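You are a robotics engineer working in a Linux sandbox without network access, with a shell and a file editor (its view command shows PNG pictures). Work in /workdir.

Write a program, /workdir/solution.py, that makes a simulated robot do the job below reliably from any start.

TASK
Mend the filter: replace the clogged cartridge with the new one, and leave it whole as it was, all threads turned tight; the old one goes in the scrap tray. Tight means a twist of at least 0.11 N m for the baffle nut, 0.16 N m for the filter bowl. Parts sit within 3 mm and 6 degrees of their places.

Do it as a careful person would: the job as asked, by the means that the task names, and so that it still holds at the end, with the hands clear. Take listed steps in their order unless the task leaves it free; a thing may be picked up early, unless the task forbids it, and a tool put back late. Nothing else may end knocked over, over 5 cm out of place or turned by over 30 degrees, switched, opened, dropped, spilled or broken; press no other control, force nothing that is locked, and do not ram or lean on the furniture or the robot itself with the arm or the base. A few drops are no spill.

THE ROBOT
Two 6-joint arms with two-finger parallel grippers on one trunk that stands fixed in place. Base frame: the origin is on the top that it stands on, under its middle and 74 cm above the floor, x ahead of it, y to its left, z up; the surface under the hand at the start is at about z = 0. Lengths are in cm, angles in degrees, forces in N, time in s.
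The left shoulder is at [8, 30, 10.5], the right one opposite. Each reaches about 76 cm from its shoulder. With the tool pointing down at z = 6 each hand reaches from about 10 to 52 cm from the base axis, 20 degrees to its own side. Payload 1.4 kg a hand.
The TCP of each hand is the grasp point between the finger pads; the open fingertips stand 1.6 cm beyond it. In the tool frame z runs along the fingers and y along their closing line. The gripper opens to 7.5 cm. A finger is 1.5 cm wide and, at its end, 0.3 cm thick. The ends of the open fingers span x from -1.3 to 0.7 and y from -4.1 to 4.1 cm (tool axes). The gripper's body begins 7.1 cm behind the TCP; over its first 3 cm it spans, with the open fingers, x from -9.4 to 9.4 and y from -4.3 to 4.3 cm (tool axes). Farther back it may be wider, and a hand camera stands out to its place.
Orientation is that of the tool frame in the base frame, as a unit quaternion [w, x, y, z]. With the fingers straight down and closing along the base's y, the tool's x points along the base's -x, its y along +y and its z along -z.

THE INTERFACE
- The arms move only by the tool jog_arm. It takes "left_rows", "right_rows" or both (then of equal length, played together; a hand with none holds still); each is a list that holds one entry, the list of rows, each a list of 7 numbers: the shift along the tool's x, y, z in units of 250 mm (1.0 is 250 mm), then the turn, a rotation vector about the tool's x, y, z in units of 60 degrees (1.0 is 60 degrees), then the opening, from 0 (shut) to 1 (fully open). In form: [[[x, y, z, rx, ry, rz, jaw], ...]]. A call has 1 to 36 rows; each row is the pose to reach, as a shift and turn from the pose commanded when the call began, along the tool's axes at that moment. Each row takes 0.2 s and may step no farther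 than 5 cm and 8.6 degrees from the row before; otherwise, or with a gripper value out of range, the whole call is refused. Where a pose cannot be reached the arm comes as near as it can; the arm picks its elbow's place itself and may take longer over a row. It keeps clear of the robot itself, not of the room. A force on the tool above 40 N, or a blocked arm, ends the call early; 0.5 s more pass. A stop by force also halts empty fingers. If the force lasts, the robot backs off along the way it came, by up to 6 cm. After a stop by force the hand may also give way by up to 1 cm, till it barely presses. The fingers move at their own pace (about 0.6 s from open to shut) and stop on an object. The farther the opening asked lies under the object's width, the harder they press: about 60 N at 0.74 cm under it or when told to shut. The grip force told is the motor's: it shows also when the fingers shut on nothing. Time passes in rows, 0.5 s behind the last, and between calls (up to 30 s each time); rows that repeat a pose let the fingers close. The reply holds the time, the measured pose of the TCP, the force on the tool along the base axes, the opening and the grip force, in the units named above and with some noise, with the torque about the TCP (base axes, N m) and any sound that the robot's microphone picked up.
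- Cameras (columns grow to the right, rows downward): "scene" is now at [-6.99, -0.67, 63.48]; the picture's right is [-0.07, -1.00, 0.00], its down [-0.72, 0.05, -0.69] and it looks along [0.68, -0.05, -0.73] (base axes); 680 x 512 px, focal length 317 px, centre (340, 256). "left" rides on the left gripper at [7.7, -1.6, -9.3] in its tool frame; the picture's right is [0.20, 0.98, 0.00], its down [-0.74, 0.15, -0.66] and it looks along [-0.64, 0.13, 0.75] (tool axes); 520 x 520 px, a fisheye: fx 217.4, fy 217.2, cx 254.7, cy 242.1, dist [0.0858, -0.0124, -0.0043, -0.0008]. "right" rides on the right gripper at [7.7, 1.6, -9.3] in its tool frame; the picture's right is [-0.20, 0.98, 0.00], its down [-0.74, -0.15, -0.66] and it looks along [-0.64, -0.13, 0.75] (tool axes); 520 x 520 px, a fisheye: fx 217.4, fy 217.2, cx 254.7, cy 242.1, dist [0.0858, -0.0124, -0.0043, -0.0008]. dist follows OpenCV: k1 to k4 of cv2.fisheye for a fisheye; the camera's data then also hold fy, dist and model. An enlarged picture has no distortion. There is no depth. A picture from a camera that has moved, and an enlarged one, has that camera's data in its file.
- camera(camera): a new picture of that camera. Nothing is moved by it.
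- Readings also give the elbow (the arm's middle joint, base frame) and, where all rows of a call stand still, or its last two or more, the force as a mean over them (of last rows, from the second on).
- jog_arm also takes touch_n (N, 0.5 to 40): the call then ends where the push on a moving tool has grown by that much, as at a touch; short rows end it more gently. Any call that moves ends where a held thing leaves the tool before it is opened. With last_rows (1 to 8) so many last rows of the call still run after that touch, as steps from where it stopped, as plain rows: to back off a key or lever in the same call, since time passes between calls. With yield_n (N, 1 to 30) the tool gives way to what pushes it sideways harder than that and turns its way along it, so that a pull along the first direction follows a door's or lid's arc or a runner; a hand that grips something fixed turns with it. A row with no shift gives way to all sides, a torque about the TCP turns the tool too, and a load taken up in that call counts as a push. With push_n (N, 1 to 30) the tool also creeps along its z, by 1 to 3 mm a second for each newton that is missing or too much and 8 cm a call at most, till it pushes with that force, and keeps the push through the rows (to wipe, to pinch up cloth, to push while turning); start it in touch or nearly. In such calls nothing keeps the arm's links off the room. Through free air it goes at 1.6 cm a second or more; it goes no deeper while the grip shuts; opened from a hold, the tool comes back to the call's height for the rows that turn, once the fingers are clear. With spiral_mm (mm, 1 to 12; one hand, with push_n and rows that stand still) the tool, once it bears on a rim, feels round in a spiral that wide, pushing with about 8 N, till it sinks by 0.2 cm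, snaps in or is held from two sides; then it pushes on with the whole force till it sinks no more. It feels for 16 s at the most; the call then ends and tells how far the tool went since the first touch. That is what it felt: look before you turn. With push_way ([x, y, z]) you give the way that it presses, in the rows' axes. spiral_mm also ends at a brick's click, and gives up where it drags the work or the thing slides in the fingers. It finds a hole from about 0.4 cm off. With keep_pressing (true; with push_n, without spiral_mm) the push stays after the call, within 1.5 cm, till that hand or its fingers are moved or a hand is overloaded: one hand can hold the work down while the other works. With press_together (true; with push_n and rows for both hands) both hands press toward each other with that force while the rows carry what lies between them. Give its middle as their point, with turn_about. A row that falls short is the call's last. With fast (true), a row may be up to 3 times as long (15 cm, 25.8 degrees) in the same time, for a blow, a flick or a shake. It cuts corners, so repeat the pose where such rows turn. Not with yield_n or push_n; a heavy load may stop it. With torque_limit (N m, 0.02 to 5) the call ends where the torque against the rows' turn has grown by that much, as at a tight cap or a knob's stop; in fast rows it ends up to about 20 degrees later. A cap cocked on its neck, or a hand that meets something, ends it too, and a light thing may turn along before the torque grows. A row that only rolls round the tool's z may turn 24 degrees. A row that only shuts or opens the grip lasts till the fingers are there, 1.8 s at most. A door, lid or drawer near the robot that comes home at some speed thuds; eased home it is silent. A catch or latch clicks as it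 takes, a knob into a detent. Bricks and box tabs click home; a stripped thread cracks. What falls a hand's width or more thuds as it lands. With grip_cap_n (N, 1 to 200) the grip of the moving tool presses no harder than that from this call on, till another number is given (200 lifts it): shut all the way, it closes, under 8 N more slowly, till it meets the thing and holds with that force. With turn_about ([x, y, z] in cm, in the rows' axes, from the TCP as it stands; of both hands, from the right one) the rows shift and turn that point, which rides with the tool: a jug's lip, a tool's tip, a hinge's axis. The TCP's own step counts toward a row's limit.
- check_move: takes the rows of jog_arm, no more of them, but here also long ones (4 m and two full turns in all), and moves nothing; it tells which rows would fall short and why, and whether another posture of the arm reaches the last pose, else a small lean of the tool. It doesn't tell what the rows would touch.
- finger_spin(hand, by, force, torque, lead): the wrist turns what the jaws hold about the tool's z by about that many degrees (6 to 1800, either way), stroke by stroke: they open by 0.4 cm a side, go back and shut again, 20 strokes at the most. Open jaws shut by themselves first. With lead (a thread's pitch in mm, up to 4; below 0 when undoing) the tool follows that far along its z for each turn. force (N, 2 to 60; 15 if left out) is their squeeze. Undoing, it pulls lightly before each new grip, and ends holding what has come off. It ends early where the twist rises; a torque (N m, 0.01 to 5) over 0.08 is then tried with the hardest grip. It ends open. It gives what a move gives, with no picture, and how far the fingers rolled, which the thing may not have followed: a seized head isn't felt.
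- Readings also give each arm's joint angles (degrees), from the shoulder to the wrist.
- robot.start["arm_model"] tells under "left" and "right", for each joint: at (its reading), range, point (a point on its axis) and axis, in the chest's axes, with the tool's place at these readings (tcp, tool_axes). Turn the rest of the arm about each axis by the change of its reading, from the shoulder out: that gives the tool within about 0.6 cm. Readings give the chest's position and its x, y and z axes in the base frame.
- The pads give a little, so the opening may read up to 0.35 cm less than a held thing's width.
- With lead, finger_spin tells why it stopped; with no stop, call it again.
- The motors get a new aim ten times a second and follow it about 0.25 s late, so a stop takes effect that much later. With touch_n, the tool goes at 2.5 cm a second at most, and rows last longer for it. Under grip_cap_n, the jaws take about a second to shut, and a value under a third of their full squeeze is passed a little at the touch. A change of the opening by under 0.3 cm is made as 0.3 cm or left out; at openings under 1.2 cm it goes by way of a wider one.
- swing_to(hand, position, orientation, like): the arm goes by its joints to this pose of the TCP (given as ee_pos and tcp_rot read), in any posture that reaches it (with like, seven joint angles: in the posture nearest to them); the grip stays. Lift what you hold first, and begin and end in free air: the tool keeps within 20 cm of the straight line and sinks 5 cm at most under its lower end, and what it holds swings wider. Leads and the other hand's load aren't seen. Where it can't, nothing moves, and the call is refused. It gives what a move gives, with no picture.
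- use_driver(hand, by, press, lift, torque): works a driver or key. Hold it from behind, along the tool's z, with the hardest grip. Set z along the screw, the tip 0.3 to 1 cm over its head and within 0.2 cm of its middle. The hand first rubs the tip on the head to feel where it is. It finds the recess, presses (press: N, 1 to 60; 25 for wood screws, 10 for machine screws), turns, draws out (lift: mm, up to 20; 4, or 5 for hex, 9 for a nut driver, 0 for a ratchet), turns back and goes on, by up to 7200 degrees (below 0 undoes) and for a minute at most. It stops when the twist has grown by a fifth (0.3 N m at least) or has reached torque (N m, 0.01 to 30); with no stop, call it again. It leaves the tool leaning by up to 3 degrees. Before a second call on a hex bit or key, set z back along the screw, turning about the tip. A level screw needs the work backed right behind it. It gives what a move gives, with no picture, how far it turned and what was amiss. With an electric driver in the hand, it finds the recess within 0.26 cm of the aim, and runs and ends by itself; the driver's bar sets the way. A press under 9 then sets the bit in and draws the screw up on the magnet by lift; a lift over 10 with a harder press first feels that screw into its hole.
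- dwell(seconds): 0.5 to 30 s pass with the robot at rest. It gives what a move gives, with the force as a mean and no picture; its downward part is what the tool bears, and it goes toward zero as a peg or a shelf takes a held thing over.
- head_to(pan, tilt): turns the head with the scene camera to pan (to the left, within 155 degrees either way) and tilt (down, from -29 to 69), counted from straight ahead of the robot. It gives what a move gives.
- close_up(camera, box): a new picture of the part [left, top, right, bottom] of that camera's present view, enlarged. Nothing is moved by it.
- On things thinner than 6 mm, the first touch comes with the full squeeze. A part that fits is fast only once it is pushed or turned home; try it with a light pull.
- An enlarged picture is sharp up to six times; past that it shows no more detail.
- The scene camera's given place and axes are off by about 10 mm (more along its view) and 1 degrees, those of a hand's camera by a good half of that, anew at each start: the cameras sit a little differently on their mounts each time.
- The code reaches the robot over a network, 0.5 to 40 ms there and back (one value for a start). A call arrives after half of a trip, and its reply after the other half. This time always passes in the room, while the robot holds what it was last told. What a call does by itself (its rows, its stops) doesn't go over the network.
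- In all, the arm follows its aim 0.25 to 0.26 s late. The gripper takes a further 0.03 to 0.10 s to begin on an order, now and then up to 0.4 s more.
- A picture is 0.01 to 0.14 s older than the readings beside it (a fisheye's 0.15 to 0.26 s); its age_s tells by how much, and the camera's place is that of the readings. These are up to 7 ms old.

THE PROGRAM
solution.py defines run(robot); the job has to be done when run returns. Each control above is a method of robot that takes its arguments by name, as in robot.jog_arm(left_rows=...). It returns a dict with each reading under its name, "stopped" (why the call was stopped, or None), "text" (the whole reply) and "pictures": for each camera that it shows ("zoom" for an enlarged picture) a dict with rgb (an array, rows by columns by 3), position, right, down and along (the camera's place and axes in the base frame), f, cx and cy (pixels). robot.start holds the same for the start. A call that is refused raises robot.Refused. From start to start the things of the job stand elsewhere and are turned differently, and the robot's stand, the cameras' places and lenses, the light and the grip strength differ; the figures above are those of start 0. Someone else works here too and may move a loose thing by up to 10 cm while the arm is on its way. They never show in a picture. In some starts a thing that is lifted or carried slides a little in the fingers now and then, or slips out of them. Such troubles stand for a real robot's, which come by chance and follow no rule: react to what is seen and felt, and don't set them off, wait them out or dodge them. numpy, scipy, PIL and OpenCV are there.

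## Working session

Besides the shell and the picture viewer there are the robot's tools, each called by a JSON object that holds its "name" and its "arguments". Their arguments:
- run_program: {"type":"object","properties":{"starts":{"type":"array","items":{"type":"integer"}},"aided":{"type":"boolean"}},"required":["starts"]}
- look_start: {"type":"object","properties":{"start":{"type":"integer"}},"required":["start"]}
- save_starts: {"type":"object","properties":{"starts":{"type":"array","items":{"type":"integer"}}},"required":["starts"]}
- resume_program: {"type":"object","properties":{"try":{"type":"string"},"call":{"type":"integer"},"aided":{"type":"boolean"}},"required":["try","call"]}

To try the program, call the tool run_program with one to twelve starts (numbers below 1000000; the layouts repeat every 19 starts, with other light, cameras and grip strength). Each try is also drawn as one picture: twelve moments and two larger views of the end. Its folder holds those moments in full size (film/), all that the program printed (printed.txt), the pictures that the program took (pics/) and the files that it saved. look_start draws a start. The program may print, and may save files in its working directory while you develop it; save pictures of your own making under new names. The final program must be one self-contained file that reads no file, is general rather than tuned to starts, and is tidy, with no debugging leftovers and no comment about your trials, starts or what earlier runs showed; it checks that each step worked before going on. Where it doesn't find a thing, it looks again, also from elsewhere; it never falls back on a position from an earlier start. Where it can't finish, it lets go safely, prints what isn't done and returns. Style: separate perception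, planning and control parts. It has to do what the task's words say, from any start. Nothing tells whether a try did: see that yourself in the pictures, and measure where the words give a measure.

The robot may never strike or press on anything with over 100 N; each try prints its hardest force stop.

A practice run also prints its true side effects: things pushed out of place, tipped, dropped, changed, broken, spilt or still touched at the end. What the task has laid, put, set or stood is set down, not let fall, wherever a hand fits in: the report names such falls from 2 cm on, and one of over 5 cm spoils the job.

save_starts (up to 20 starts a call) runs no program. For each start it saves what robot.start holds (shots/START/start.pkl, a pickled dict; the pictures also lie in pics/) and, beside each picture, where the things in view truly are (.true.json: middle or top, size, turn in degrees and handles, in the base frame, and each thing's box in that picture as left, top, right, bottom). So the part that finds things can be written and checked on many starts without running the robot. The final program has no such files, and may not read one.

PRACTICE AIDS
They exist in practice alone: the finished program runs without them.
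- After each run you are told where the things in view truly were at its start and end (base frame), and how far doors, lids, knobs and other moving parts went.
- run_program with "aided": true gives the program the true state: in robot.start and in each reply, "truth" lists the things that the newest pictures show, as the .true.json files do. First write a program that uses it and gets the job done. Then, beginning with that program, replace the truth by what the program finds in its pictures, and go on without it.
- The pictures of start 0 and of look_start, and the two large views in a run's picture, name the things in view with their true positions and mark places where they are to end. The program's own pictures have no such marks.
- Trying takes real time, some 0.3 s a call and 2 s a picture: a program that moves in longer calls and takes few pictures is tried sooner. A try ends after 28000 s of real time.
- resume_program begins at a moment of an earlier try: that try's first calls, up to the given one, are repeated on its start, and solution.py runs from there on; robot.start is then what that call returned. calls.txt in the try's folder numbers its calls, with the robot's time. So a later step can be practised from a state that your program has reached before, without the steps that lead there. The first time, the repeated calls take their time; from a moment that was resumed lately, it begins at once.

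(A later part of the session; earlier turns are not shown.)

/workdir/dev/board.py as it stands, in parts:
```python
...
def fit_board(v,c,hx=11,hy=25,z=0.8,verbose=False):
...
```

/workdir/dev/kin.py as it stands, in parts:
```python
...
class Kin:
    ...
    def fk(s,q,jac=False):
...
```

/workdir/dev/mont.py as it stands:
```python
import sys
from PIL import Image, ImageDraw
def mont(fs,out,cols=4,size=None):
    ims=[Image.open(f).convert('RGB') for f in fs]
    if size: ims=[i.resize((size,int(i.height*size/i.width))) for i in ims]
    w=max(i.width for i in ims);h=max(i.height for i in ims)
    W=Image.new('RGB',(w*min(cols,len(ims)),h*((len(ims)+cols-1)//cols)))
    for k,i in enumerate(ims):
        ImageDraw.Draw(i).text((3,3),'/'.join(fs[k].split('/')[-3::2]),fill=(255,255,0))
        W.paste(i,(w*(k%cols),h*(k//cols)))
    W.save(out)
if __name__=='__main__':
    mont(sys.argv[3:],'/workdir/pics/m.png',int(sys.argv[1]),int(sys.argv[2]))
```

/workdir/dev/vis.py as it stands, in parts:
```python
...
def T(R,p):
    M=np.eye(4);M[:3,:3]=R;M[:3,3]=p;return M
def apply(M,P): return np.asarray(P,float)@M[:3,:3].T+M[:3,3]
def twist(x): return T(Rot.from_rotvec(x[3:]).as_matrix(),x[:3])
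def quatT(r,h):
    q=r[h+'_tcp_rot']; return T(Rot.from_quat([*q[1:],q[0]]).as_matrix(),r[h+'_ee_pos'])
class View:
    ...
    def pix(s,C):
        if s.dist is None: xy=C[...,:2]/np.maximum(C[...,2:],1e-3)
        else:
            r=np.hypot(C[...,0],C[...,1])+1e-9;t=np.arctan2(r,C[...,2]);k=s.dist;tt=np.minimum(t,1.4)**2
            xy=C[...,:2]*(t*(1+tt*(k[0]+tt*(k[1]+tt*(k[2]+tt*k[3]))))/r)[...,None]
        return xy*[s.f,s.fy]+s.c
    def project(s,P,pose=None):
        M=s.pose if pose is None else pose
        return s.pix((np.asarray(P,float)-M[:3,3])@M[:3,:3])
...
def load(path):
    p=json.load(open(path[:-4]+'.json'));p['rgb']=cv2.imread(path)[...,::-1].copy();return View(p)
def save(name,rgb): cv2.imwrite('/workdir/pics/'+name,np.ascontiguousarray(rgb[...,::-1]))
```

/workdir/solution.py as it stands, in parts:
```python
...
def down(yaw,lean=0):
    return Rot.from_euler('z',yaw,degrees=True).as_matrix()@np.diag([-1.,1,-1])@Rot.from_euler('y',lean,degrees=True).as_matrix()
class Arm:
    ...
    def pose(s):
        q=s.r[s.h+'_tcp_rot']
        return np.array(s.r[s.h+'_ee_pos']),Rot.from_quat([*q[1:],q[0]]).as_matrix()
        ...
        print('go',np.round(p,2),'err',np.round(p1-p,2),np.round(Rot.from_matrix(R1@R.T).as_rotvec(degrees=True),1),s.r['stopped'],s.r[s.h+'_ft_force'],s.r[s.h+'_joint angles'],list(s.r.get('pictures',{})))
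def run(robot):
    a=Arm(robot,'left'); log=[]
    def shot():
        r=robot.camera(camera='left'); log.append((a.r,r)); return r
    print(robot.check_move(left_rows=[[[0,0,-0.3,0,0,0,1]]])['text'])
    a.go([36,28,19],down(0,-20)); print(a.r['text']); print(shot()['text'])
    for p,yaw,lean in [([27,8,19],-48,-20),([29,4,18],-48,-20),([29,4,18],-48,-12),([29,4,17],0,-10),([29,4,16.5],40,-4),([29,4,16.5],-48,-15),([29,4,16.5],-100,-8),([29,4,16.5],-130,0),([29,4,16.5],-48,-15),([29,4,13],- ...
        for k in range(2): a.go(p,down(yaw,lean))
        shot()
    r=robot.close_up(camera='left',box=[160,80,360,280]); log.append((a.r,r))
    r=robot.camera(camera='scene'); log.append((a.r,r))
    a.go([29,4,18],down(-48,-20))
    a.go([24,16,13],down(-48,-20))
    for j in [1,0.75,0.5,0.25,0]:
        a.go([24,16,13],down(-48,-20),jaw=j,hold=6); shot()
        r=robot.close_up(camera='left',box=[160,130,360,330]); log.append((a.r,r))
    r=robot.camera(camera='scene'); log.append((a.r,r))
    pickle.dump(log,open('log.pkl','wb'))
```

View /workdir/pics/m.png

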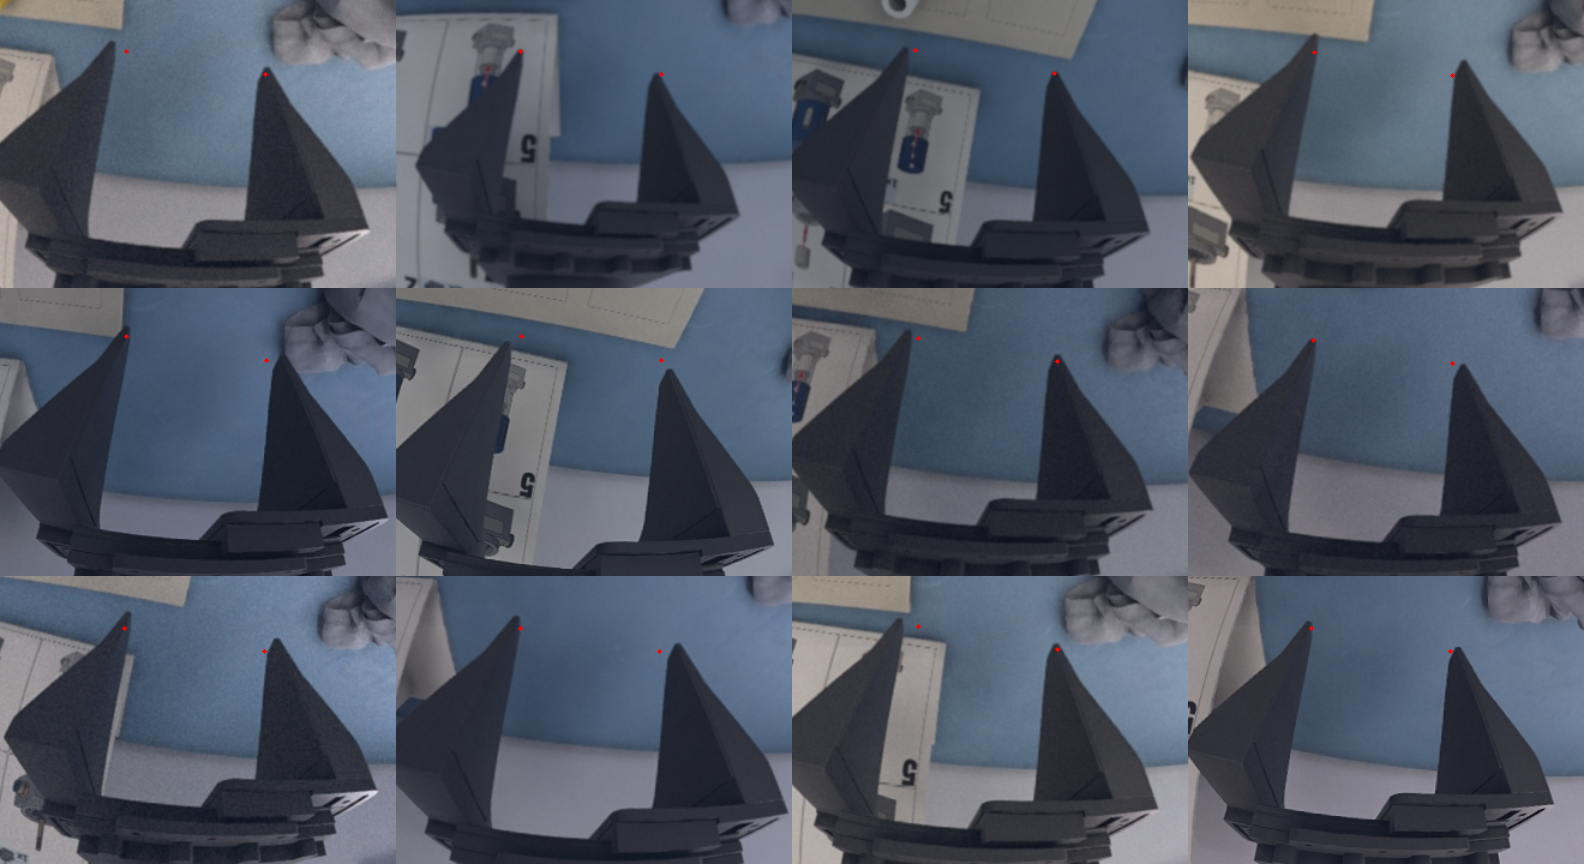

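```bash
cd /workdir/dev; cat > t3.py <<'EOF'
from board import *
from kin import Kin
from scipy.optimize import least_squares
d=pickle.load(open('../shots/1/start.pkl','rb'));k=Kin(d['arm_model']['left'],np.array(d['chest position']))
log=pickle.load(open('../runs/003_start1/log.pkl','rb'));D=[]
for a,r in log:
    if 'left' not in r['pictures']: continue
    v=View(r['pictures']['left']);n,e,sd=fit_board(v,(29,4))
    Th=quatT(a,'left');q=np.radians(a['left_joint angles']);p,R=k.fk(q);X=np.linalg.inv(Th)@v.told
    print('fk-read',(p-Th[:3,3]).round(2),Rot.from_matrix(R@Th[:3,:3].T).as_rotvec(degrees=True).round(2),X[:3,3].round(2))
    D.append((q,Th,v.pose,X))
D=D[1:13];X0=T(Rot.from_matrix([x[3][:3,:3] for x in D]).mean().as_matrix(),np.mean([x[3][:3,3] for x in D],0))
def res(x):
    out=[]
    for q,Th,C,_ in D:
        dq=np.zeros(7);dq[k.idx]=x[:6]
        p0,R0=k.fk(q);p,R=k.fk(q+dq);M=T(R,p)@np.linalg.inv(T(R0,p0))@Th@twist(x[6:12])
        Cm=C@np.linalg.inv(X0)
        out.append(np.r_[(M[:3,3]-Cm[:3,3])/0.05,Rot.from_matrix(M[:3,:3]@Cm[:3,:3].T).as_rotvec(degrees=True)/0.15])
    return np.r_[np.ravel(out),x[:6]/0.05,x[6:9]/0.7,x[9:12]/0.01]
s=least_squares(res,np.zeros(12));print(np.degrees(s.x[:6]).round(2),s.x[6:9].round(2),np.degrees(s.x[9:]).round(2))
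print((s.fun[:-12].reshape(-1,6)*[.05,.05,.05,.15,.15,.15]).round(2))
print(np.sqrt(np.diag(np.linalg.inv(s.jac.T@s.jac))).round(3))
EOF
python3 t3.py
```

```text
fk-read [ 0.02 -0.   -0.  ] [-0.12 -0.04  0.03] [ 7.7  -1.58 -9.27]
fk-read [-0.01  0.03 -0.07] [0.16 0.06 0.  ] [ 7.69 -1.67 -9.28]
fk-read [-0.04  0.   -0.05] [-0.03  0.05 -0.11] [ 7.73 -1.65 -9.28]
fk-read [ 0.02 -0.01 -0.02] [-0.07 -0.03  0.05] [ 7.68 -1.63 -9.25]
fk-read [-0.04 -0.03 -0.01] [-0.08 -0.    0.04] [ 7.74 -1.57 -9.26]
fk-read [0.01 0.01 0.  ] [-0.09 -0.1  -0.02] [ 7.71 -1.51 -9.25]
fk-read [ 0.    0.01 -0.01] [ 0.09 -0.08 -0.02] [ 7.68 -1.66 -9.26]
fk-read [-0.02 -0.01 -0.06] [ 0.06 -0.01 -0.01] [ 7.6  -1.68 -9.26]
fk-read [-0.   -0.03 -0.02] [ 0.08 -0.09 -0.  ] [ 7.57 -1.65 -9.28]
fk-read [0.01 0.04 0.  ] [-0.03 -0.01 -0.  ] [ 7.72 -1.61 -9.29]
fk-read [ 0.01 -0.02 -0.02] [ 0.04 -0.02  0.04] [ 7.69 -1.64 -9.28]
fk-read [-0.04  0.04 -0.03] [0.04 0.03 0.13] [ 7.72 -1.68 -9.3 ]
fk-read [-0.05  0.03 -0.01] [0.01 0.   0.02] [ 7.72 -1.64 -9.29]
fk-read [-0.03  0.01 -0.01] [-0.02  0.09 -0.01] [ 7.72 -1.64 -9.31]
fk-read [-0.04 -0.01 -0.03] [-0.03  0.04  0.05] [ 7.69 -1.67 -9.26]
fk-read [-0.    0.03 -0.03] [-0.01  0.   -0.03] [ 7.7  -1.63 -9.28]
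[ 1.56  0.78  0.06 -0.47  2.85 -2.92] [ 1.18  0.11 -1.24] [-0.58 -0.47  0.05]
[[ 0.09  0.07  0.07 -0.2   0.33 -0.08]
 [-0.1  -0.13 -0.02 -0.15 -0.04  0.01]
 [ 0.16  0.12  0.   -0.04  0.38  0.06]
 [ 0.02  0.04 -0.05  0.05 -0.11 -0.04]
 [ 0.04  0.02 -0.08  0.14  0.12 -0.15]
 [-0.08 -0.11 -0.02 -0.21  0.09 -0.1 ]
 [ 0.    0.14 -0.05 -0.18 -0.05 -0.03]
 [-0.13  0.01  0.03 -0.33 -0.49 -0.34]
 [-0.01 -0.05 -0.04 -0.13 -0.04  0.21]
 [-0.18 -0.18 -0.02 -0.2  -0.16 -0.08]
 [ 0.09  0.18  0.07  0.21  0.19  0.08]
 [ 0.09  0.19  0.09  0.18  0.19  0.2 ]]
[0.001 0.001 0.004 0.004 0.001 0.01  0.029 0.06  0.096 0.001 0.001 0.01 ]
```

```bash
cd /workdir; python3 - <<'EOF'
s=open('solution.py').read()
s=s[:s.index('def run(robot)')]+'''
def run(robot):
    a=Arm(robot,'left'); b=Arm(robot,'right'); log=[]
    def shot(h,box=None):
        r=robot.camera(camera=h) if box is None else robot.close_up(camera=h,box=box)
        log.append((last[0],h,r)); return r
    last=[None]
    def go(arm,*x,**k):
        arm.r=last[0] or arm.r
        arm.go(*x,**k); arm.go(*x,**k); last[0]=robot.dwell(seconds=0.6)
    go(a,[30,28,18],down(0,-20))
    go(a,[20,12,16],down(0,-10))
    go(a,[20,8,7],down(0,0))
    go(b,[24,-20,16],down(45,-20))
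    go(b,[22,-9,11],down(90,-30))
    shot('right');shot('left');shot('right',[180,100,330,250]);shot('right',[200,160,310,270])
    go(b,[24,-24,16],down(45,-20))
    go(a,[20,12,18],down(0,-15))
    for p,yaw,lean in [([34,14,16.5],0,-10),([34,14,16.5],45,-10),([34,14,16.5],-45,-10),([34,14,16.5],-90,-10),([34,14,16.5],-135,-5),([34,14,16.5],-45,-10),([32,14,12],0,-30)]:
        go(a,p,down(yaw,lean)); shot('left');shot('left',[180,60,330,240]);
    shot('left',[170,170,330,280])
    pickle.dump(log,open('log.pkl','wb'))
'''
open('solution.py','w').write(s)
EOF
```

```text
(no output)
```

{"name": "run_program", "arguments": {"starts": [5], "aided": true}}

```text
start 5: the program ran to its end; ended at 73 s after 61 calls; force stops 0; side effects: none; picture: runs/004_start5/film.png
truly, at the start (base frame, cm): cartridge middle [30.3, 26.2, 2.5], turned 45.0 degrees; baffle nut middle [34.0, 14.0, 9.0], turned -90.0 degrees; filter bowl middle [34.0, 14.0, 9.0], turned -90.0 degrees; bowl guard middle [34.0, 14.0, 7.9], turned -90.0 degrees; clogged cartridge middle [34.0, 14.0, 6.6], turned -90.0 degrees; scrap tray top [38.5, -3.5, 1.2], turned -90.0 degrees; yellow cloth middle [26.6, -33.0, 1.7], its own corners [[36.7, -30.4, 0.8], [34.6, -38.5, 0.1], [21.4, -36.5, 0.1], [21.7, -22.9, 0.1]], 29% lying open; filter head middle [34.0, 14.0, 5.2], turned -90.0 degrees; filter service board middle [34.0, 14.0, 1.0], turned -90.0 degrees; filter leaflet middle [58.2, 7.7, 13.3], turned -93.0 degrees; scrap tray middle [38.5, -3.5, 2.2], turned -90.0 degrees; grey t-shirt middle [30.7, 61.7, 4.4], its own corners (two of the hem, then the upper outer ends) [[31.6, 52.3, 0.4], [28.8, 62.7, 0.2], [43.6, 53.6, 1.2], [24.8, 54.8, 0.1]], the middle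 of its top edge [34.0, 72.7, 0.4], 12% lying open
truly, at the end (base frame, cm): cartridge middle [30.3, 26.2, 2.5], turned 45.0 degrees; baffle nut middle [34.0, 14.0, 9.0], turned -90.0 degrees; filter bowl middle [34.0, 14.0, 9.0], turned -90.0 degrees; bowl guard middle [34.0, 14.0, 7.9], turned -90.0 degrees; clogged cartridge middle [34.0, 14.0, 6.6], turned -90.0 degrees; scrap tray top [38.5, -3.5, 1.2], turned -90.0 degrees; filter head middle [34.0, 14.0, 5.2], turned -90.0 degrees; filter service board middle [34.0, 14.0, 1.0], turned -90.0 degrees; yellow cloth middle [26.6, -33.0, 1.7], its own corners [[36.7, -30.4, 0.8], [34.6, -38.5, 0.1], [21.4, -36.5, 0.1], [21.7, -22.9, 0.1]], 29% lying open; scrap tray middle [38.5, -3.5, 2.2], turned -90.0 degrees; filter leaflet middle [58.2, 7.7, 13.3], turned -93.0 degrees
 0.3] None [-0.6, -0.1, 0.0] [45.9, -15.2, 0.0, 122.7, 50.3, 70.0, -40.5] []
go [22 -9 11] err [0.04 0.05 0.02] [0.3 0.2 0.3] None [-0.4, 0.1, 0.2] [45.6, -15.4, 0.0, 122.6, 50.3, 69.1, -40.4] []
go [ 24 -24  16] err [-0.2   0.05 -0.06] [ 0.2 -0.1  0.1] None [0.5, 0.1, -1.3] [16.4, -25.7, 0.0, 116.1, 71.6, 80.4, -27.1] []
go [ 24 -24  16] err [ 0.02 -0.02  0.12] [ 0.2 -0.4 -0.1] None [-1.3, 0.3, -0.5] [16.1, -25.4, 0.0, 115.5, 71.8, 80.4, -27.4] []
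go [20 12 18] err [ 0.16 -0.12 -0.06] [-0.1  0.1 -0.4] None [-0.8, 0.9, -2.1] [52.0, -10.4, 0.0, 100.5, 80.5, 101.6, 50.8] []
go [20 12 18] err [ 0.01 -0.01 -0.01] [ 0.1 -0.1  0. ] None [0.3, -0.1, 0.9] [52.4, -10.6, 0.0, 100.5, 80.8, 102.0, 51.4] []
go [34.  14.  16.5] err [-0.11  0.15  0.07] [-0.  -0.2  0.2] None [2.4, -1.7, 2.7] [28.4, 11.6, 0.0, 81.5, 77.8, 94.8, 28.2] []
go [34.  14.  16.5] err [-0.01  0.03 -0.07] [-0.  -0.1  0.1] None [-1.6, 1.1, -0.9] [28.5, 12.0, 0.0, 81.3, 77.8, 94.8, 28.2] []
go [34.  14.  16.5] err [ 0.08 -0.11  0.02] [-0.1  0.2 -0.3] None [-1.2, -0.6, -0.8] [27.3, 12.4, 0.0, 80.4, 84.2, 99.3, 71.8] []
go [34.  14.  16.5] err [-0.07  0.02  0.  ] [-0.   0.3 -0.2] None [1.9, -0.9, 1.8] [27.2, 12.0, 0.0, 81.0, 84.1, 99.3, 71.8] []
go [34.  14.  16.5] err [0.11 0.02 0.02] [ 0.2 -0.5  0.8] None [-0.4, -0.3, 0.7] [30.4, 12.2, 0.0, 81.0, 76.9, 88.0, -13.7] []
go [34.  14.  16.5] err [ 0.   -0.04 -0.03] [-0.   0.1 -0.1] None [1.1, 0.5, 0.5] [30.4, 12.2, 0.0, 81.1, 77.0, 87.4, -14.5] []
go [34.  14.  16.5] err [-0.04  0.04  0.03] [ 0.1  0.2 -0.1] None [1.7, -0.2, 1.5] [31.9, 12.2, 0.0, 80.8, 82.0, 81.5, -57.9] []
go [34.  14.  16.5] err [-0.03  0.    0.05] [ 0.1  0.1 -0.3] None [-2.4, 0.6, -0.8] [32.0, 12.2, 0.0, 80.7, 82.0, 81.5, -57.8] []
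go [34.  14.  16.5] err [ 0.01  0.   -0.08] [-0.4 -0.1 -0. ] None [1.1, -1.7, 0.5] [34.7, 10.4, 0.0, 83.5, 86.7, 84.8, -100.3] []
go [34.  14.  16.5] err [ 0.03 -0.03  0.03] [-0.1  0.1 -0. ] None [-1.1, 1.3, -1.1] [34.8, 10.8, 0.0, 82.8, 87.3, 85.0, -100.2] []
go [34.  14.  16.5] err [-0.04  0.01 -0.03] [ 0.2  0.1 -0.3] None [-0.9, 0.2, -0.7] [30.5, 12.3, 0.0, 80.9, 77.3, 87.6, -14.6] []
go [34.  14.  16.5] err [ 0.05 -0.01 -0.03] [-0.1 -0.   0. ] None [0.9, -1.3, 1.2] [30.3, 12.3, 0.0, 81.0, 77.0, 87.4, -14.4] []
go [32 14 12] err [-0.07  0.02  0.03] [ 0.   0.1 -0.1] None [1.8, -0.3, 1.4] [36.7, -7.8, 0.0, 114.5, 48.5, 107.3, 32.7] []
go [32 14 12] err [-0.02  0.05  0.02] [ 0.2 -0.2  0.2] None [0.0, 1.0, 0.4] [36.8, -7.8, 0.0, 114.6, 48.4, 107.8, 33.0] []
```

```bash
cd /workdir/runs/004_start5/pics; ls *.png | tr '\n' ' '; python3 /workdir/dev/mont.py 3 0 $(ls *zoom.png | sed -n '1,4p;8,9p')
```

```text
000_left.png 000_right.png 000_scene.png 020_right.png 021_left.png 022_zoom.png 023_zoom.png 035_left.png 036_zoom.png 041_left.png 042_zoom.png 047_left.png 048_zoom.png 053_left.png 054_zoom.png 059_left.png 060_zoom.png 065_left.png 066_zoom.png 071_left.png 072_zoom.png 073_zoom.png 
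```

View /workdir/pics/m.png

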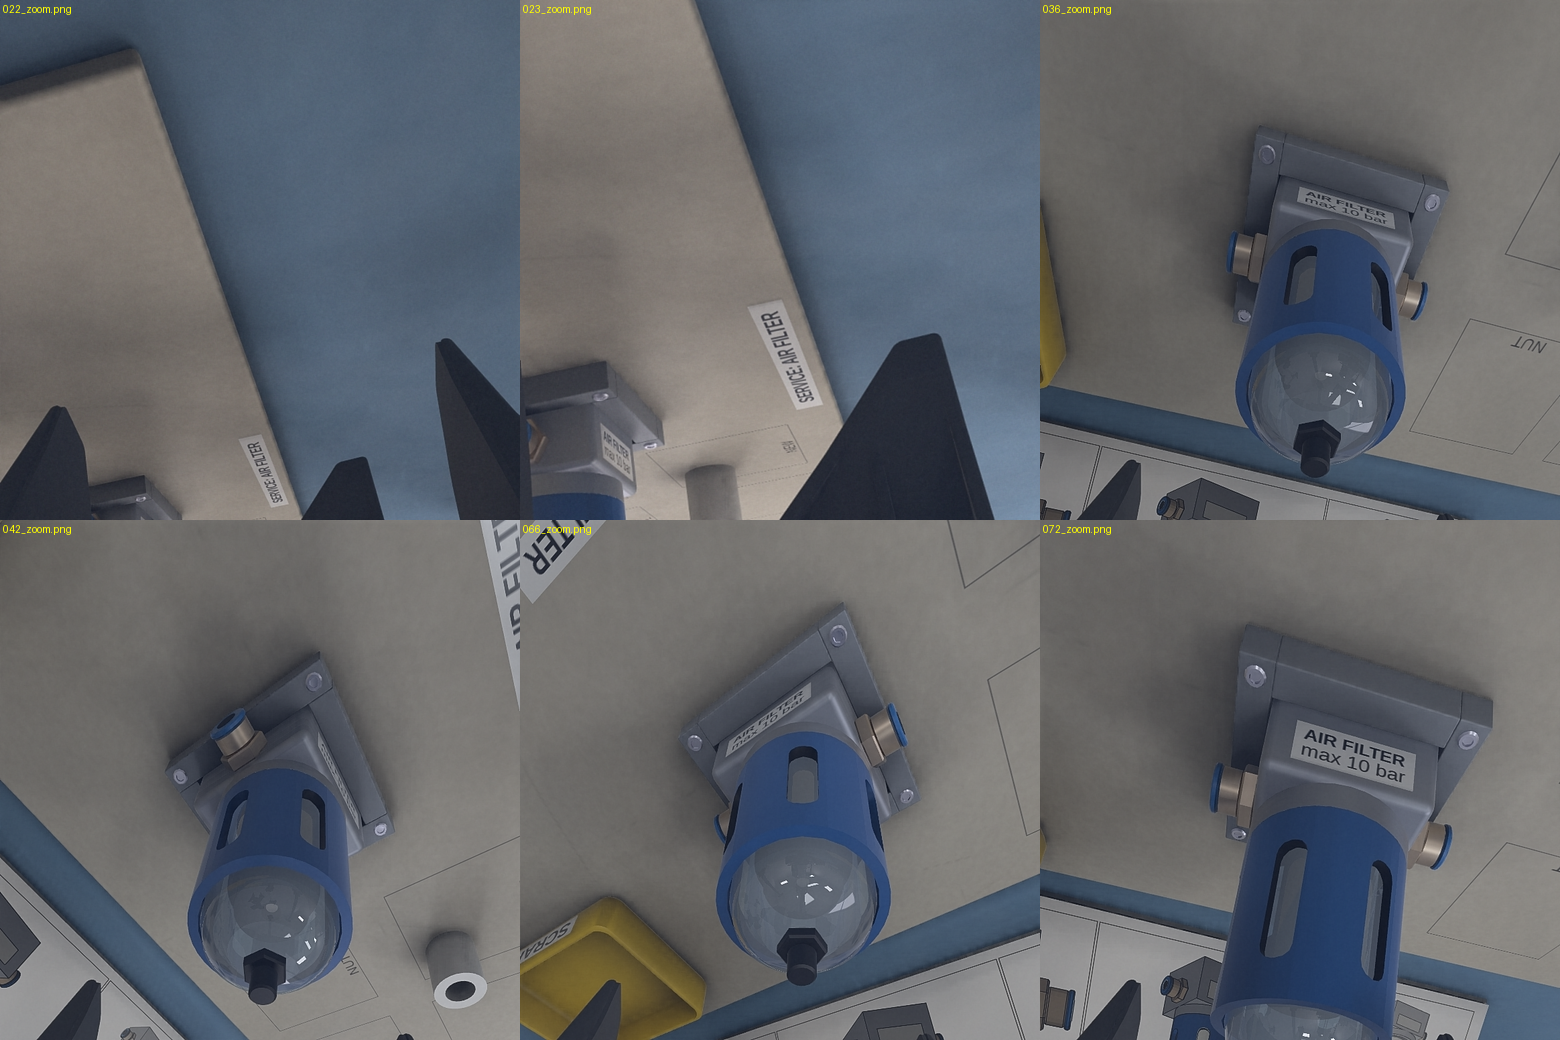

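```bash
cd /workdir/dev; cat > t4.py <<'EOF'
from board import *
from kin import Kin
from scipy.optimize import least_squares
d=pickle.load(open('../shots/5/start.pkl','rb'));k=Kin(d['arm_model']['left'],np.array(d['chest position']))
log=pickle.load(open('../runs/004_start5/log.pkl','rb'));D=[];Z=[]
for a,h,r in log:
    if h in r['pictures']:
        v=View(r['pictures'][h]);n,e,sd=fit_board(v,(34,14));print(h,n,round(e,2),sd.round(3))
        Th=quatT(a,h);q=np.radians(a[h+'_joint angles']);X=np.linalg.inv(Th)@v.told
        if h=='left': D.append((q,Th,v.pose,X))
        vl=v
    else:
        z=View(r['pictures']['zoom']);z.pose=vl.pose.copy();Z.append(z)
X0=T(Rot.from_matrix([x[3][:3,:3] for x in D]).mean().as_matrix(),np.mean([x[3][:3,3] for x in D],0));print(X0.round(4))
def res(x):
    out=[]
    for q,Th,C,_ in D:
        dq=np.zeros(7);dq[k.idx]=x[:6]
        p0,R0=k.fk(q);p,R=k.fk(q+dq);M=T(R,p)@np.linalg.inv(T(R0,p0))@Th@twist(x[6:12])
        Cm=C@np.linalg.inv(X0)
        out.append(np.r_[(M[:3,3]-Cm[:3,3])/0.05,Rot.from_matrix(M[:3,:3]@Cm[:3,:3].T).as_rotvec(degrees=True)/0.15])
    return np.r_[np.ravel(out),x[:6]/0.05,x[6:9]/0.7,x[9:12]/0.01]
s=least_squares(res,np.zeros(12));print(np.degrees(s.x[:6]).round(2),s.x[6:9].round(2),np.degrees(s.x[9:]).round(2))
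print((s.fun[:-12].reshape(-1,6)*[.05,.05,.05,.15,.15,.15]).round(2))
X=twist(s.x[6:])@X0;Tool=D[0][2]@np.linalg.inv(X)
# rectify side view on plane y=-4.05 of tool
xs=np.arange(-4,4,0.0125);zs=np.arange(-4,3,0.0125);G=np.stack(np.meshgrid(xs,zs),-1)
P=apply(Tool,np.stack([G[...,0],np.full_like(G[...,0],-3.95),G[...,1]],-1));m=Z[1].project(P).astype('f')
im=cv2.remap(Z[1].rgb,m[...,0],m[...,1],cv2.INTER_LINEAR)
for i in range(0,640,80): im[:,i]=(255,0,0) if i==320 else (90,200,90)
for i in range(0,560,80): im[i]=(255,0,0) if i==320 else (90,200,90)
z=Z[-1];im2=z.rgb.copy()
for y in(-3.75,3.75):
    for x in (0,0.7):
        p=z.pix(apply(np.linalg.inv(X),[x,y,1.6]));cv2.circle(im2,tuple(map(int,p)),2,(255,0,0),-1)
save('m.png',np.hstack([im[:520],im2]))
pickle.dump(Z,open('Z5.pkl','wb'))
EOF
python3 t4.py
```

```text
right 131 0.17 [0.025 0.077 0.038 0.001 0.001 0.002]
left 110 0.09 [0.109 0.041 0.033 0.001 0.002 0.001]
left 175 0.06 [0.045 0.024 0.012 0.001 0.001 0.001]
left 178 0.05 [0.059 0.036 0.027 0.001 0.001 0.001]
left 153 0.06 [0.069 0.052 0.021 0.002 0.001 0.001]
left 153 0.06 [0.162 0.037 0.048 0.001 0.003 0.004]
left 175 0.06 [0.068 0.053 0.029 0.001 0.002 0.002]
left 151 0.08 [0.082 0.06  0.022 0.002 0.001 0.001]
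left 96 0.05 [0.16  0.03  0.022 0.001 0.004 0.001]
[[ 2.0250e-01 -7.3840e-01 -6.4320e-01  7.6845e+00]
 [ 9.7930e-01  1.5260e-01  1.3310e-01 -1.5818e+00]
 [-1.0000e-04 -6.5680e-01  7.5400e-01 -9.3550e+00]
 [ 0.0000e+00  0.0000e+00  0.0000e+00  1.0000e+00]]
[ 1.06 -1.89 -0.12 -0.53  0.18  2.16] [0.22 0.11 1.94] [-0.32  0.23 -0.14]
[[-0.44  0.57  0.25 -0.45 -0.04 -0.26]
 [ 0.04 -0.17  0.03  0.28  0.14  0.18]
 [ 0.17 -0.07 -0.01  0.42  0.11  0.19]
 [ 0.02 -0.16  0.07  0.17  0.23  0.03]
 [-0.   -0.02 -0.01 -0.09  0.18 -0.23]
 [ 0.07  0.17 -0.03 -0.26 -0.2  -0.23]
 [ 0.06 -0.01  0.05  0.13  0.12  0.26]
 [ 0.4  -0.08 -0.13 -0.42 -0.21 -0.08]]
```

View /workdir/pics/m.png

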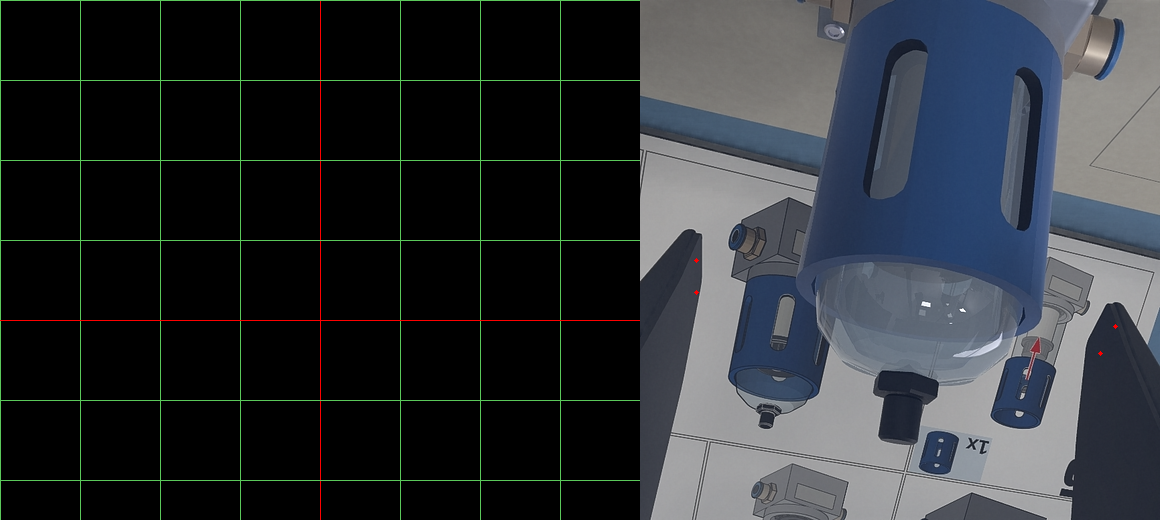

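```bash
cd /workdir/dev; python3 - <<'EOF'
s=open('t4.py').read()
s=s.replace("        vl=v\n","        vl[h]=v\n").replace("D=[];Z=[]","D=[];Z=[];vl={}").replace("z.pose=vl.pose.copy()","z.pose=vl[h].pose.copy()")
s=s[:s.index('X=twist(s.x[6:])')]+'''
from scipy.optimize import least_squares
z=Z[-1]
obs=np.array([[52,229],[473,303]])
for tipx in (0.35,):
    f=lambda t:(z.pix(apply(np.linalg.inv(twist(np.r_[t,s.x[9:]])@X0),[[tipx,-3.85,1.6],[tipx,3.85,1.6]]))-obs).ravel()
    r=least_squares(f,np.zeros(3));print(r.x,r.fun)
X=twist(np.r_[r.x,s.x[9:]])@X0;Tool=D[0][2]@np.linalg.inv(X)
xs=np.arange(-4,4,0.0125);zs=np.arange(-4,3,0.0125);G=np.stack(np.meshgrid(xs,zs),-1)
P=apply(Tool,np.stack([G[...,0],np.full_like(G[...,0],-3.95),G[...,1]],-1));m=Z[1].project(P).astype('f')
im=cv2.remap(Z[1].rgb,m[...,0],m[...,1],cv2.INTER_LINEAR)
for i in range(0,640,80): im[:,i]=(255,0,0) if i==320 else (90,200,90)
for i in range(0,560,80): im[i]=(255,0,0) if i==320 else (90,200,90)
g=lambda a:np.clip(a*2.5,0,255).astype('u1')
a=g(cv2.resize(z.rgb[210:340,0:90],None,fx=4,fy=4,interpolation=cv2.INTER_CUBIC).astype('f'));b=g(cv2.resize(z.rgb[285:415,425:515],None,fx=4,fy=4,interpolation=cv2.INTER_CUBIC).astype('f'))
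save('m.png',np.hstack([im[:520],a,b]))
pickle.dump(Z,open('Z5.pkl','wb'))
'''
open('t4.py','w').write(s)
EOF
python3 t4.py | tail -1
```

```text
[-0.33368136  0.20345692  1.42751975] [-0.36818017  2.24055479  0.40288421 -2.4517458 ]
```

View /workdir/pics/m.png

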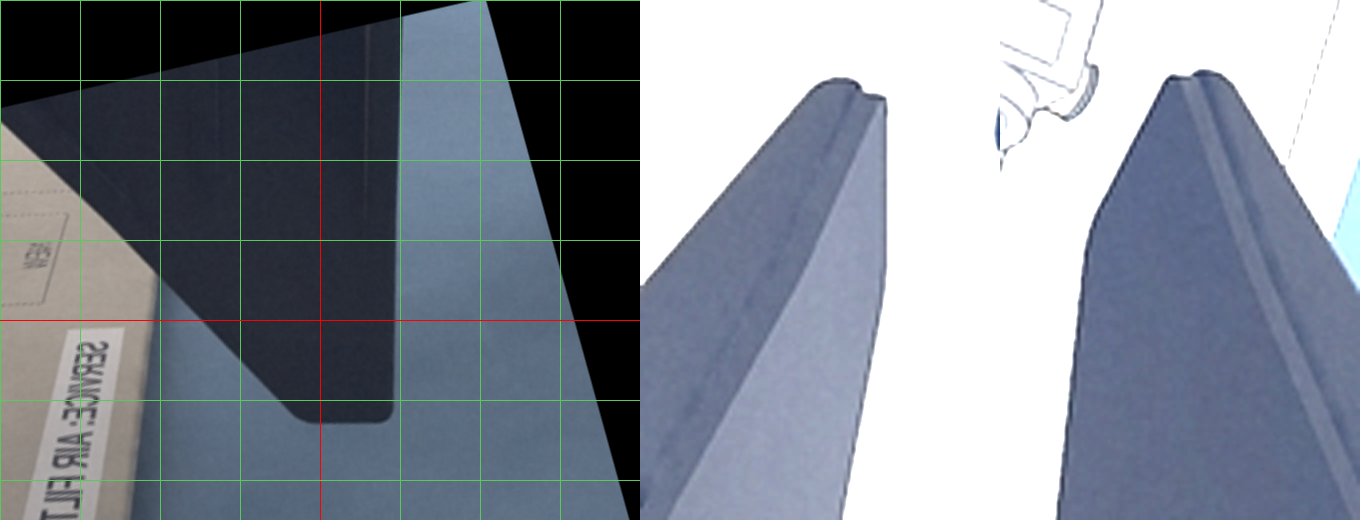

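```bash
cd /workdir/dev; cat > t5.py <<'EOF'
from board import *
Z=pickle.load(open('Z5.pkl','rb'))[2:]
def circ(c,r,z,n=60): a=np.linspace(0,2*np.pi,n);return np.c_[c[0]+r*np.cos(a),c[1]+r*np.sin(a),np.full(n,z)]
def rect(v,c,z,h=5,res=0.02):
    g=np.arange(-h,h,res);G=np.stack(np.meshgrid(-g,-g),-1);P=np.stack([c[0]+G[...,1],c[1]+G[...,0],np.full_like(G[...,0],z)],-1)
    m=v.project(P).astype('f');return cv2.remap(v.rgb,m[...,0],m[...,1],cv2.INTER_LINEAR)
ims=[]
for z in Z[:4]:
    im=np.clip(rect(z,(34,14),10.8,4,0.02)*1.5,0,255).astype('u1');cv2.circle(im,(200,200),130,(255,0,0),1);cv2.circle(im,(200,200),2,(255,0,0),1);ims.append(im)
im2=[]
for z in Z[:4]:
    im=np.clip(rect(z,(34,14),1.8,5,0.025)*1.5,0,255).astype('u1');cv2.rectangle(im,(200-144,200-144),(200+144,200+144),(255,0,0),1);im2.append(im)
save('m.png',np.vstack([np.hstack(ims),np.hstack(im2)]))
EOF
python3 t5.py
```

```text
(no output)
```

View /workdir/pics/m.png

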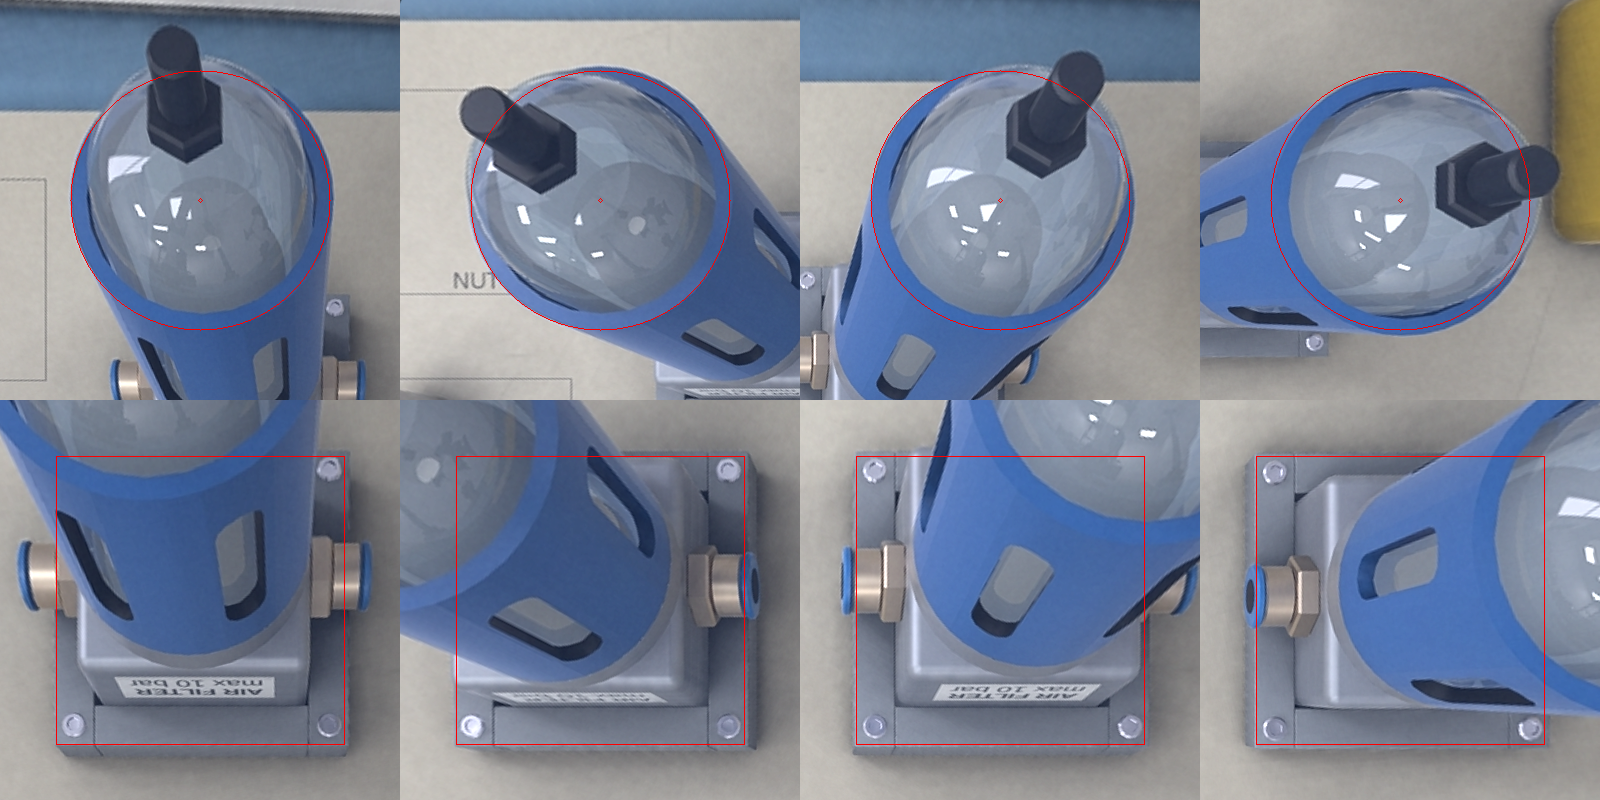

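{"name": "save_starts", "arguments": {"starts": [19,20,21,22,23,24,25,26,27,28,29,30,31,32,33,34,35,36,37,38]}}

```text
shots/19: start.pkl, pics/000_scene.true.json, pics/000_right.true.json, pics/000_left.true.json
shots/20: start.pkl, pics/000_scene.true.json, pics/000_right.true.json, pics/000_left.true.json
shots/21: start.pkl, pics/000_scene.true.json, pics/000_right.true.json, pics/000_left.true.json
shots/22: start.pkl, pics/000_scene.true.json, pics/000_right.true.json, pics/000_left.true.json
shots/23: start.pkl, pics/000_scene.true.json, pics/000_right.true.json, pics/000_left.true.json
shots/24: start.pkl, pics/000_scene.true.json, pics/000_right.true.json, pics/000_left.true.json
shots/25: start.pkl, pics/000_scene.true.json, pics/000_right.true.json, pics/000_left.true.json
shots/26: start.pkl, pics/000_scene.true.json, pics/000_right.true.json, pics/000_left.true.json
shots/27: start.pkl, pics/000_scene.true.json, pics/000_right.true.json, pics/000_left.true.json
shots/28: start.pkl, pics/000_scene.true.json, pics/000_right.true.json, pics/000_left.true.json
shots/29: start.pkl, pics/000_scene.true.json, pics/000_right.true.json, pics/000_left.true.json
shots/30: start.pkl, pics/000_scene.true.json, pics/000_right.true.json, pics/000_left.true.json
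shots/31: start.pkl, pics/000_scene.true.json, pics/000_right.true.json, pics/000_left.true.json
shots/32: start.pkl, pics/000_scene.true.json, pics/000_right.true.json, pics/000_left.true.json
shots/33: start.pkl, pics/000_scene.true.json, pics/000_right.true.json, pics/000_left.true.json
shots/34: start.pkl, pics/000_scene.true.json, pics/000_right.true.json, pics/000_left.true.json
shots/35: start.pkl, pics/000_scene.true.json, pics/000_right.true.json, pics/000_left.true.json
shots/36: start.pkl, pics/000_scene.true.json, pics/000_right.true.json, pics/000_left.true.json
shots/37: start.pkl, pics/000_scene.true.json, pics/000_right.true.json, pics/000_left.true.json
shots/38: start.pkl, pics/000_scene.true.json, pics/000_right.true.json, pics/000_left.true.json
```

{"name": "save_starts", "arguments": {"starts": [39,40,41,42,43,44,45,46,47,48,49,50,51,52,53,54,55,56,57,58]}}

```text
shots/39: start.pkl, pics/000_scene.true.json, pics/000_right.true.json, pics/000_left.true.json
shots/40: start.pkl, pics/000_scene.true.json, pics/000_right.true.json, pics/000_left.true.json
shots/41: start.pkl, pics/000_scene.true.json, pics/000_right.true.json, pics/000_left.true.json
shots/42: start.pkl, pics/000_scene.true.json, pics/000_right.true.json, pics/000_left.true.json
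shots/43: start.pkl, pics/000_scene.true.json, pics/000_right.true.json, pics/000_left.true.json
shots/44: start.pkl, pics/000_scene.true.json, pics/000_right.true.json, pics/000_left.true.json
shots/45: start.pkl, pics/000_scene.true.json, pics/000_right.true.json, pics/000_left.true.json
shots/46: start.pkl, pics/000_scene.true.json, pics/000_right.true.json, pics/000_left.true.json
shots/47: start.pkl, pics/000_scene.true.json, pics/000_right.true.json, pics/000_left.true.json
shots/48: start.pkl, pics/000_scene.true.json, pics/000_right.true.json, pics/000_left.true.json
shots/49: start.pkl, pics/000_scene.true.json, pics/000_right.true.json, pics/000_left.true.json
shots/50: start.pkl, pics/000_scene.true.json, pics/000_right.true.json, pics/000_left.true.json
shots/51: start.pkl, pics/000_scene.true.json, pics/000_right.true.json, pics/000_left.true.json
shots/52: start.pkl, pics/000_scene.true.json, pics/000_right.true.json, pics/000_left.true.json
shots/53: start.pkl, pics/000_scene.true.json, pics/000_right.true.json, pics/000_left.true.json
shots/54: start.pkl, pics/000_scene.true.json, pics/000_right.true.json, pics/000_left.true.json
shots/55: start.pkl, pics/000_scene.true.json, pics/000_right.true.json, pics/000_left.true.json
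shots/56: start.pkl, pics/000_scene.true.json, pics/000_right.true.json, pics/000_left.true.json
shots/57: start.pkl, pics/000_scene.true.json, pics/000_right.true.json, pics/000_left.true.json
shots/58: start.pkl, pics/000_scene.true.json, pics/000_right.true.json, pics/000_left.true.json
```

```bash
cd /workdir/dev; cat > tips.py <<'EOF'
from vis import *
from scipy.optimize import least_squares
def mount(h):
    s=1 if h=='left' else -1
    R=np.array([[0.2028*s,-0.7382,-0.6434],[0.9792,0.1529*s,0.1333*s],[0,-0.6570,0.7539]])
    return T(Rot.from_matrix(R).as_matrix(),[7.7,-1.6*s,-9.33])
def find_tips(v,X,dbg=None):
    mid=np.array([0.6,0,1.6]);ahead=mid-X[:3,3];ahead[1]=0;ahead/=np.linalg.norm(ahead);side=np.array([0,1.,0]);up=np.cross(side,ahead)
    a,b=np.meshgrid(np.arange(-6.4,6.4,0.025),np.arange(2,-2.2,-0.025));P=mid+a[...,None]*side+b[...,None]*up
    m=v.pix(apply(np.linalg.inv(X),P)).astype('f')
    im=cv2.remap(v.rgb,m[...,0],m[...,1],cv2.INTER_CUBIC,borderMode=cv2.BORDER_REPLICATE);g=cv2.GaussianBlur(im.max(-1).astype('f'),(0,0),1)
    out=[]
    for sl in (slice(0,256),slice(256,512)):
        G=g[:,sl];dark=np.percentile(G[-25:],12);light=np.median(G[:70])
        lev=(dark+light)/2
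        for it in range(2):
            mask=cv2.morphologyEx((G<lev).astype('u1'),cv2.MORPH_OPEN,np.ones((5,5)));n,lab=cv2.connectedComponents(mask)
            c=np.bincount(lab[-1],minlength=n);c[0]=0;ys,xs=np.nonzero(lab==c.argmax());top=ys.min()
            sel=ys<top+8;cx=xs[sel].mean()
            inside=np.median(G[ys[(ys>top+10)&(ys<top+25)],xs[(ys>top+10)&(ys<top+25)]]);outside=np.median(G[max(top-14,0):max(top-5,1),max(int(cx)-15,0):int(cx)+15]);lev=(inside+outside)/2
        cy=ys[sel].mean();out.append(mid+(-6.4+0.025*(cx+sl.start))*side+(2-0.025*cy)*up)
        cv2.circle(im,(int(cx+sl.start),int(cy)),2,(255,0,0),-1)
    if dbg is not None: dbg.append(im)
    d=np.array(out)-X[:3,3];return d/np.linalg.norm(d,axis=1)[:,None]
def solve(d,tip):
    A=np.zeros((3,3));b=np.zeros(3);P=np.array([[tip[0],-tip[1],tip[2]],tip])
    for di,p in zip(d,P): M=np.eye(3)-np.outer(di,di);A+=M;b+=M@p
    c=np.linalg.solve(A,b);miss=np.linalg.norm(np.cross(P[0]-c,d[0]));return c,miss
if __name__=='__main__':
    dbg=[];O={'left':[],'right':[]}
    for s in range(59):
        d=pickle.load(open(f'../shots/{s}/start.pkl','rb'))
        for h in ['left','right']:
            v=View(d['pictures'][h]);X=mount(h)
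            try: c,miss=solve(find_tips(v,X,dbg),(0.6,3.9,1.5))
            except Exception as e: print(s,h,e);continue
            O[h].append(np.r_[c-X[:3,3],miss])
    al=np.array([-0.643,0,0.754]);al/=np.linalg.norm(al);B=np.array([al,[0,1,0],np.cross([0,1,0],al)])
    for h in O:
        o=np.array(O[h]);g=o[:,3]<0.12;print(h,g.sum(),o[g].mean(0).round(2),o[g].std(0).round(2),'view axes',(o[g,:3]@B.T).mean(0).round(2),(o[g,:3]@B.T).std(0).round(2),abs(o[g,:3]@B.T).max(0).round(2))
    save('m.png',np.vstack([np.hstack(dbg[i:i+3]) for i in range(0,15,3)]))
EOF
python3 tips.py
```

```text
left 56 [0.14 0.02 0.12 0.02] [0.47 0.36 0.64 0.01] view axes [0.   0.02 0.18] [0.7  0.36 0.37] [1.76 0.94 1.19]
right 52 [ 0.1  -0.03  0.06  0.02] [0.52 0.37 0.49 0.02] view axes [-0.02 -0.03  0.12] [0.61 0.37 0.38] [1.25 0.96 1.  ]
```

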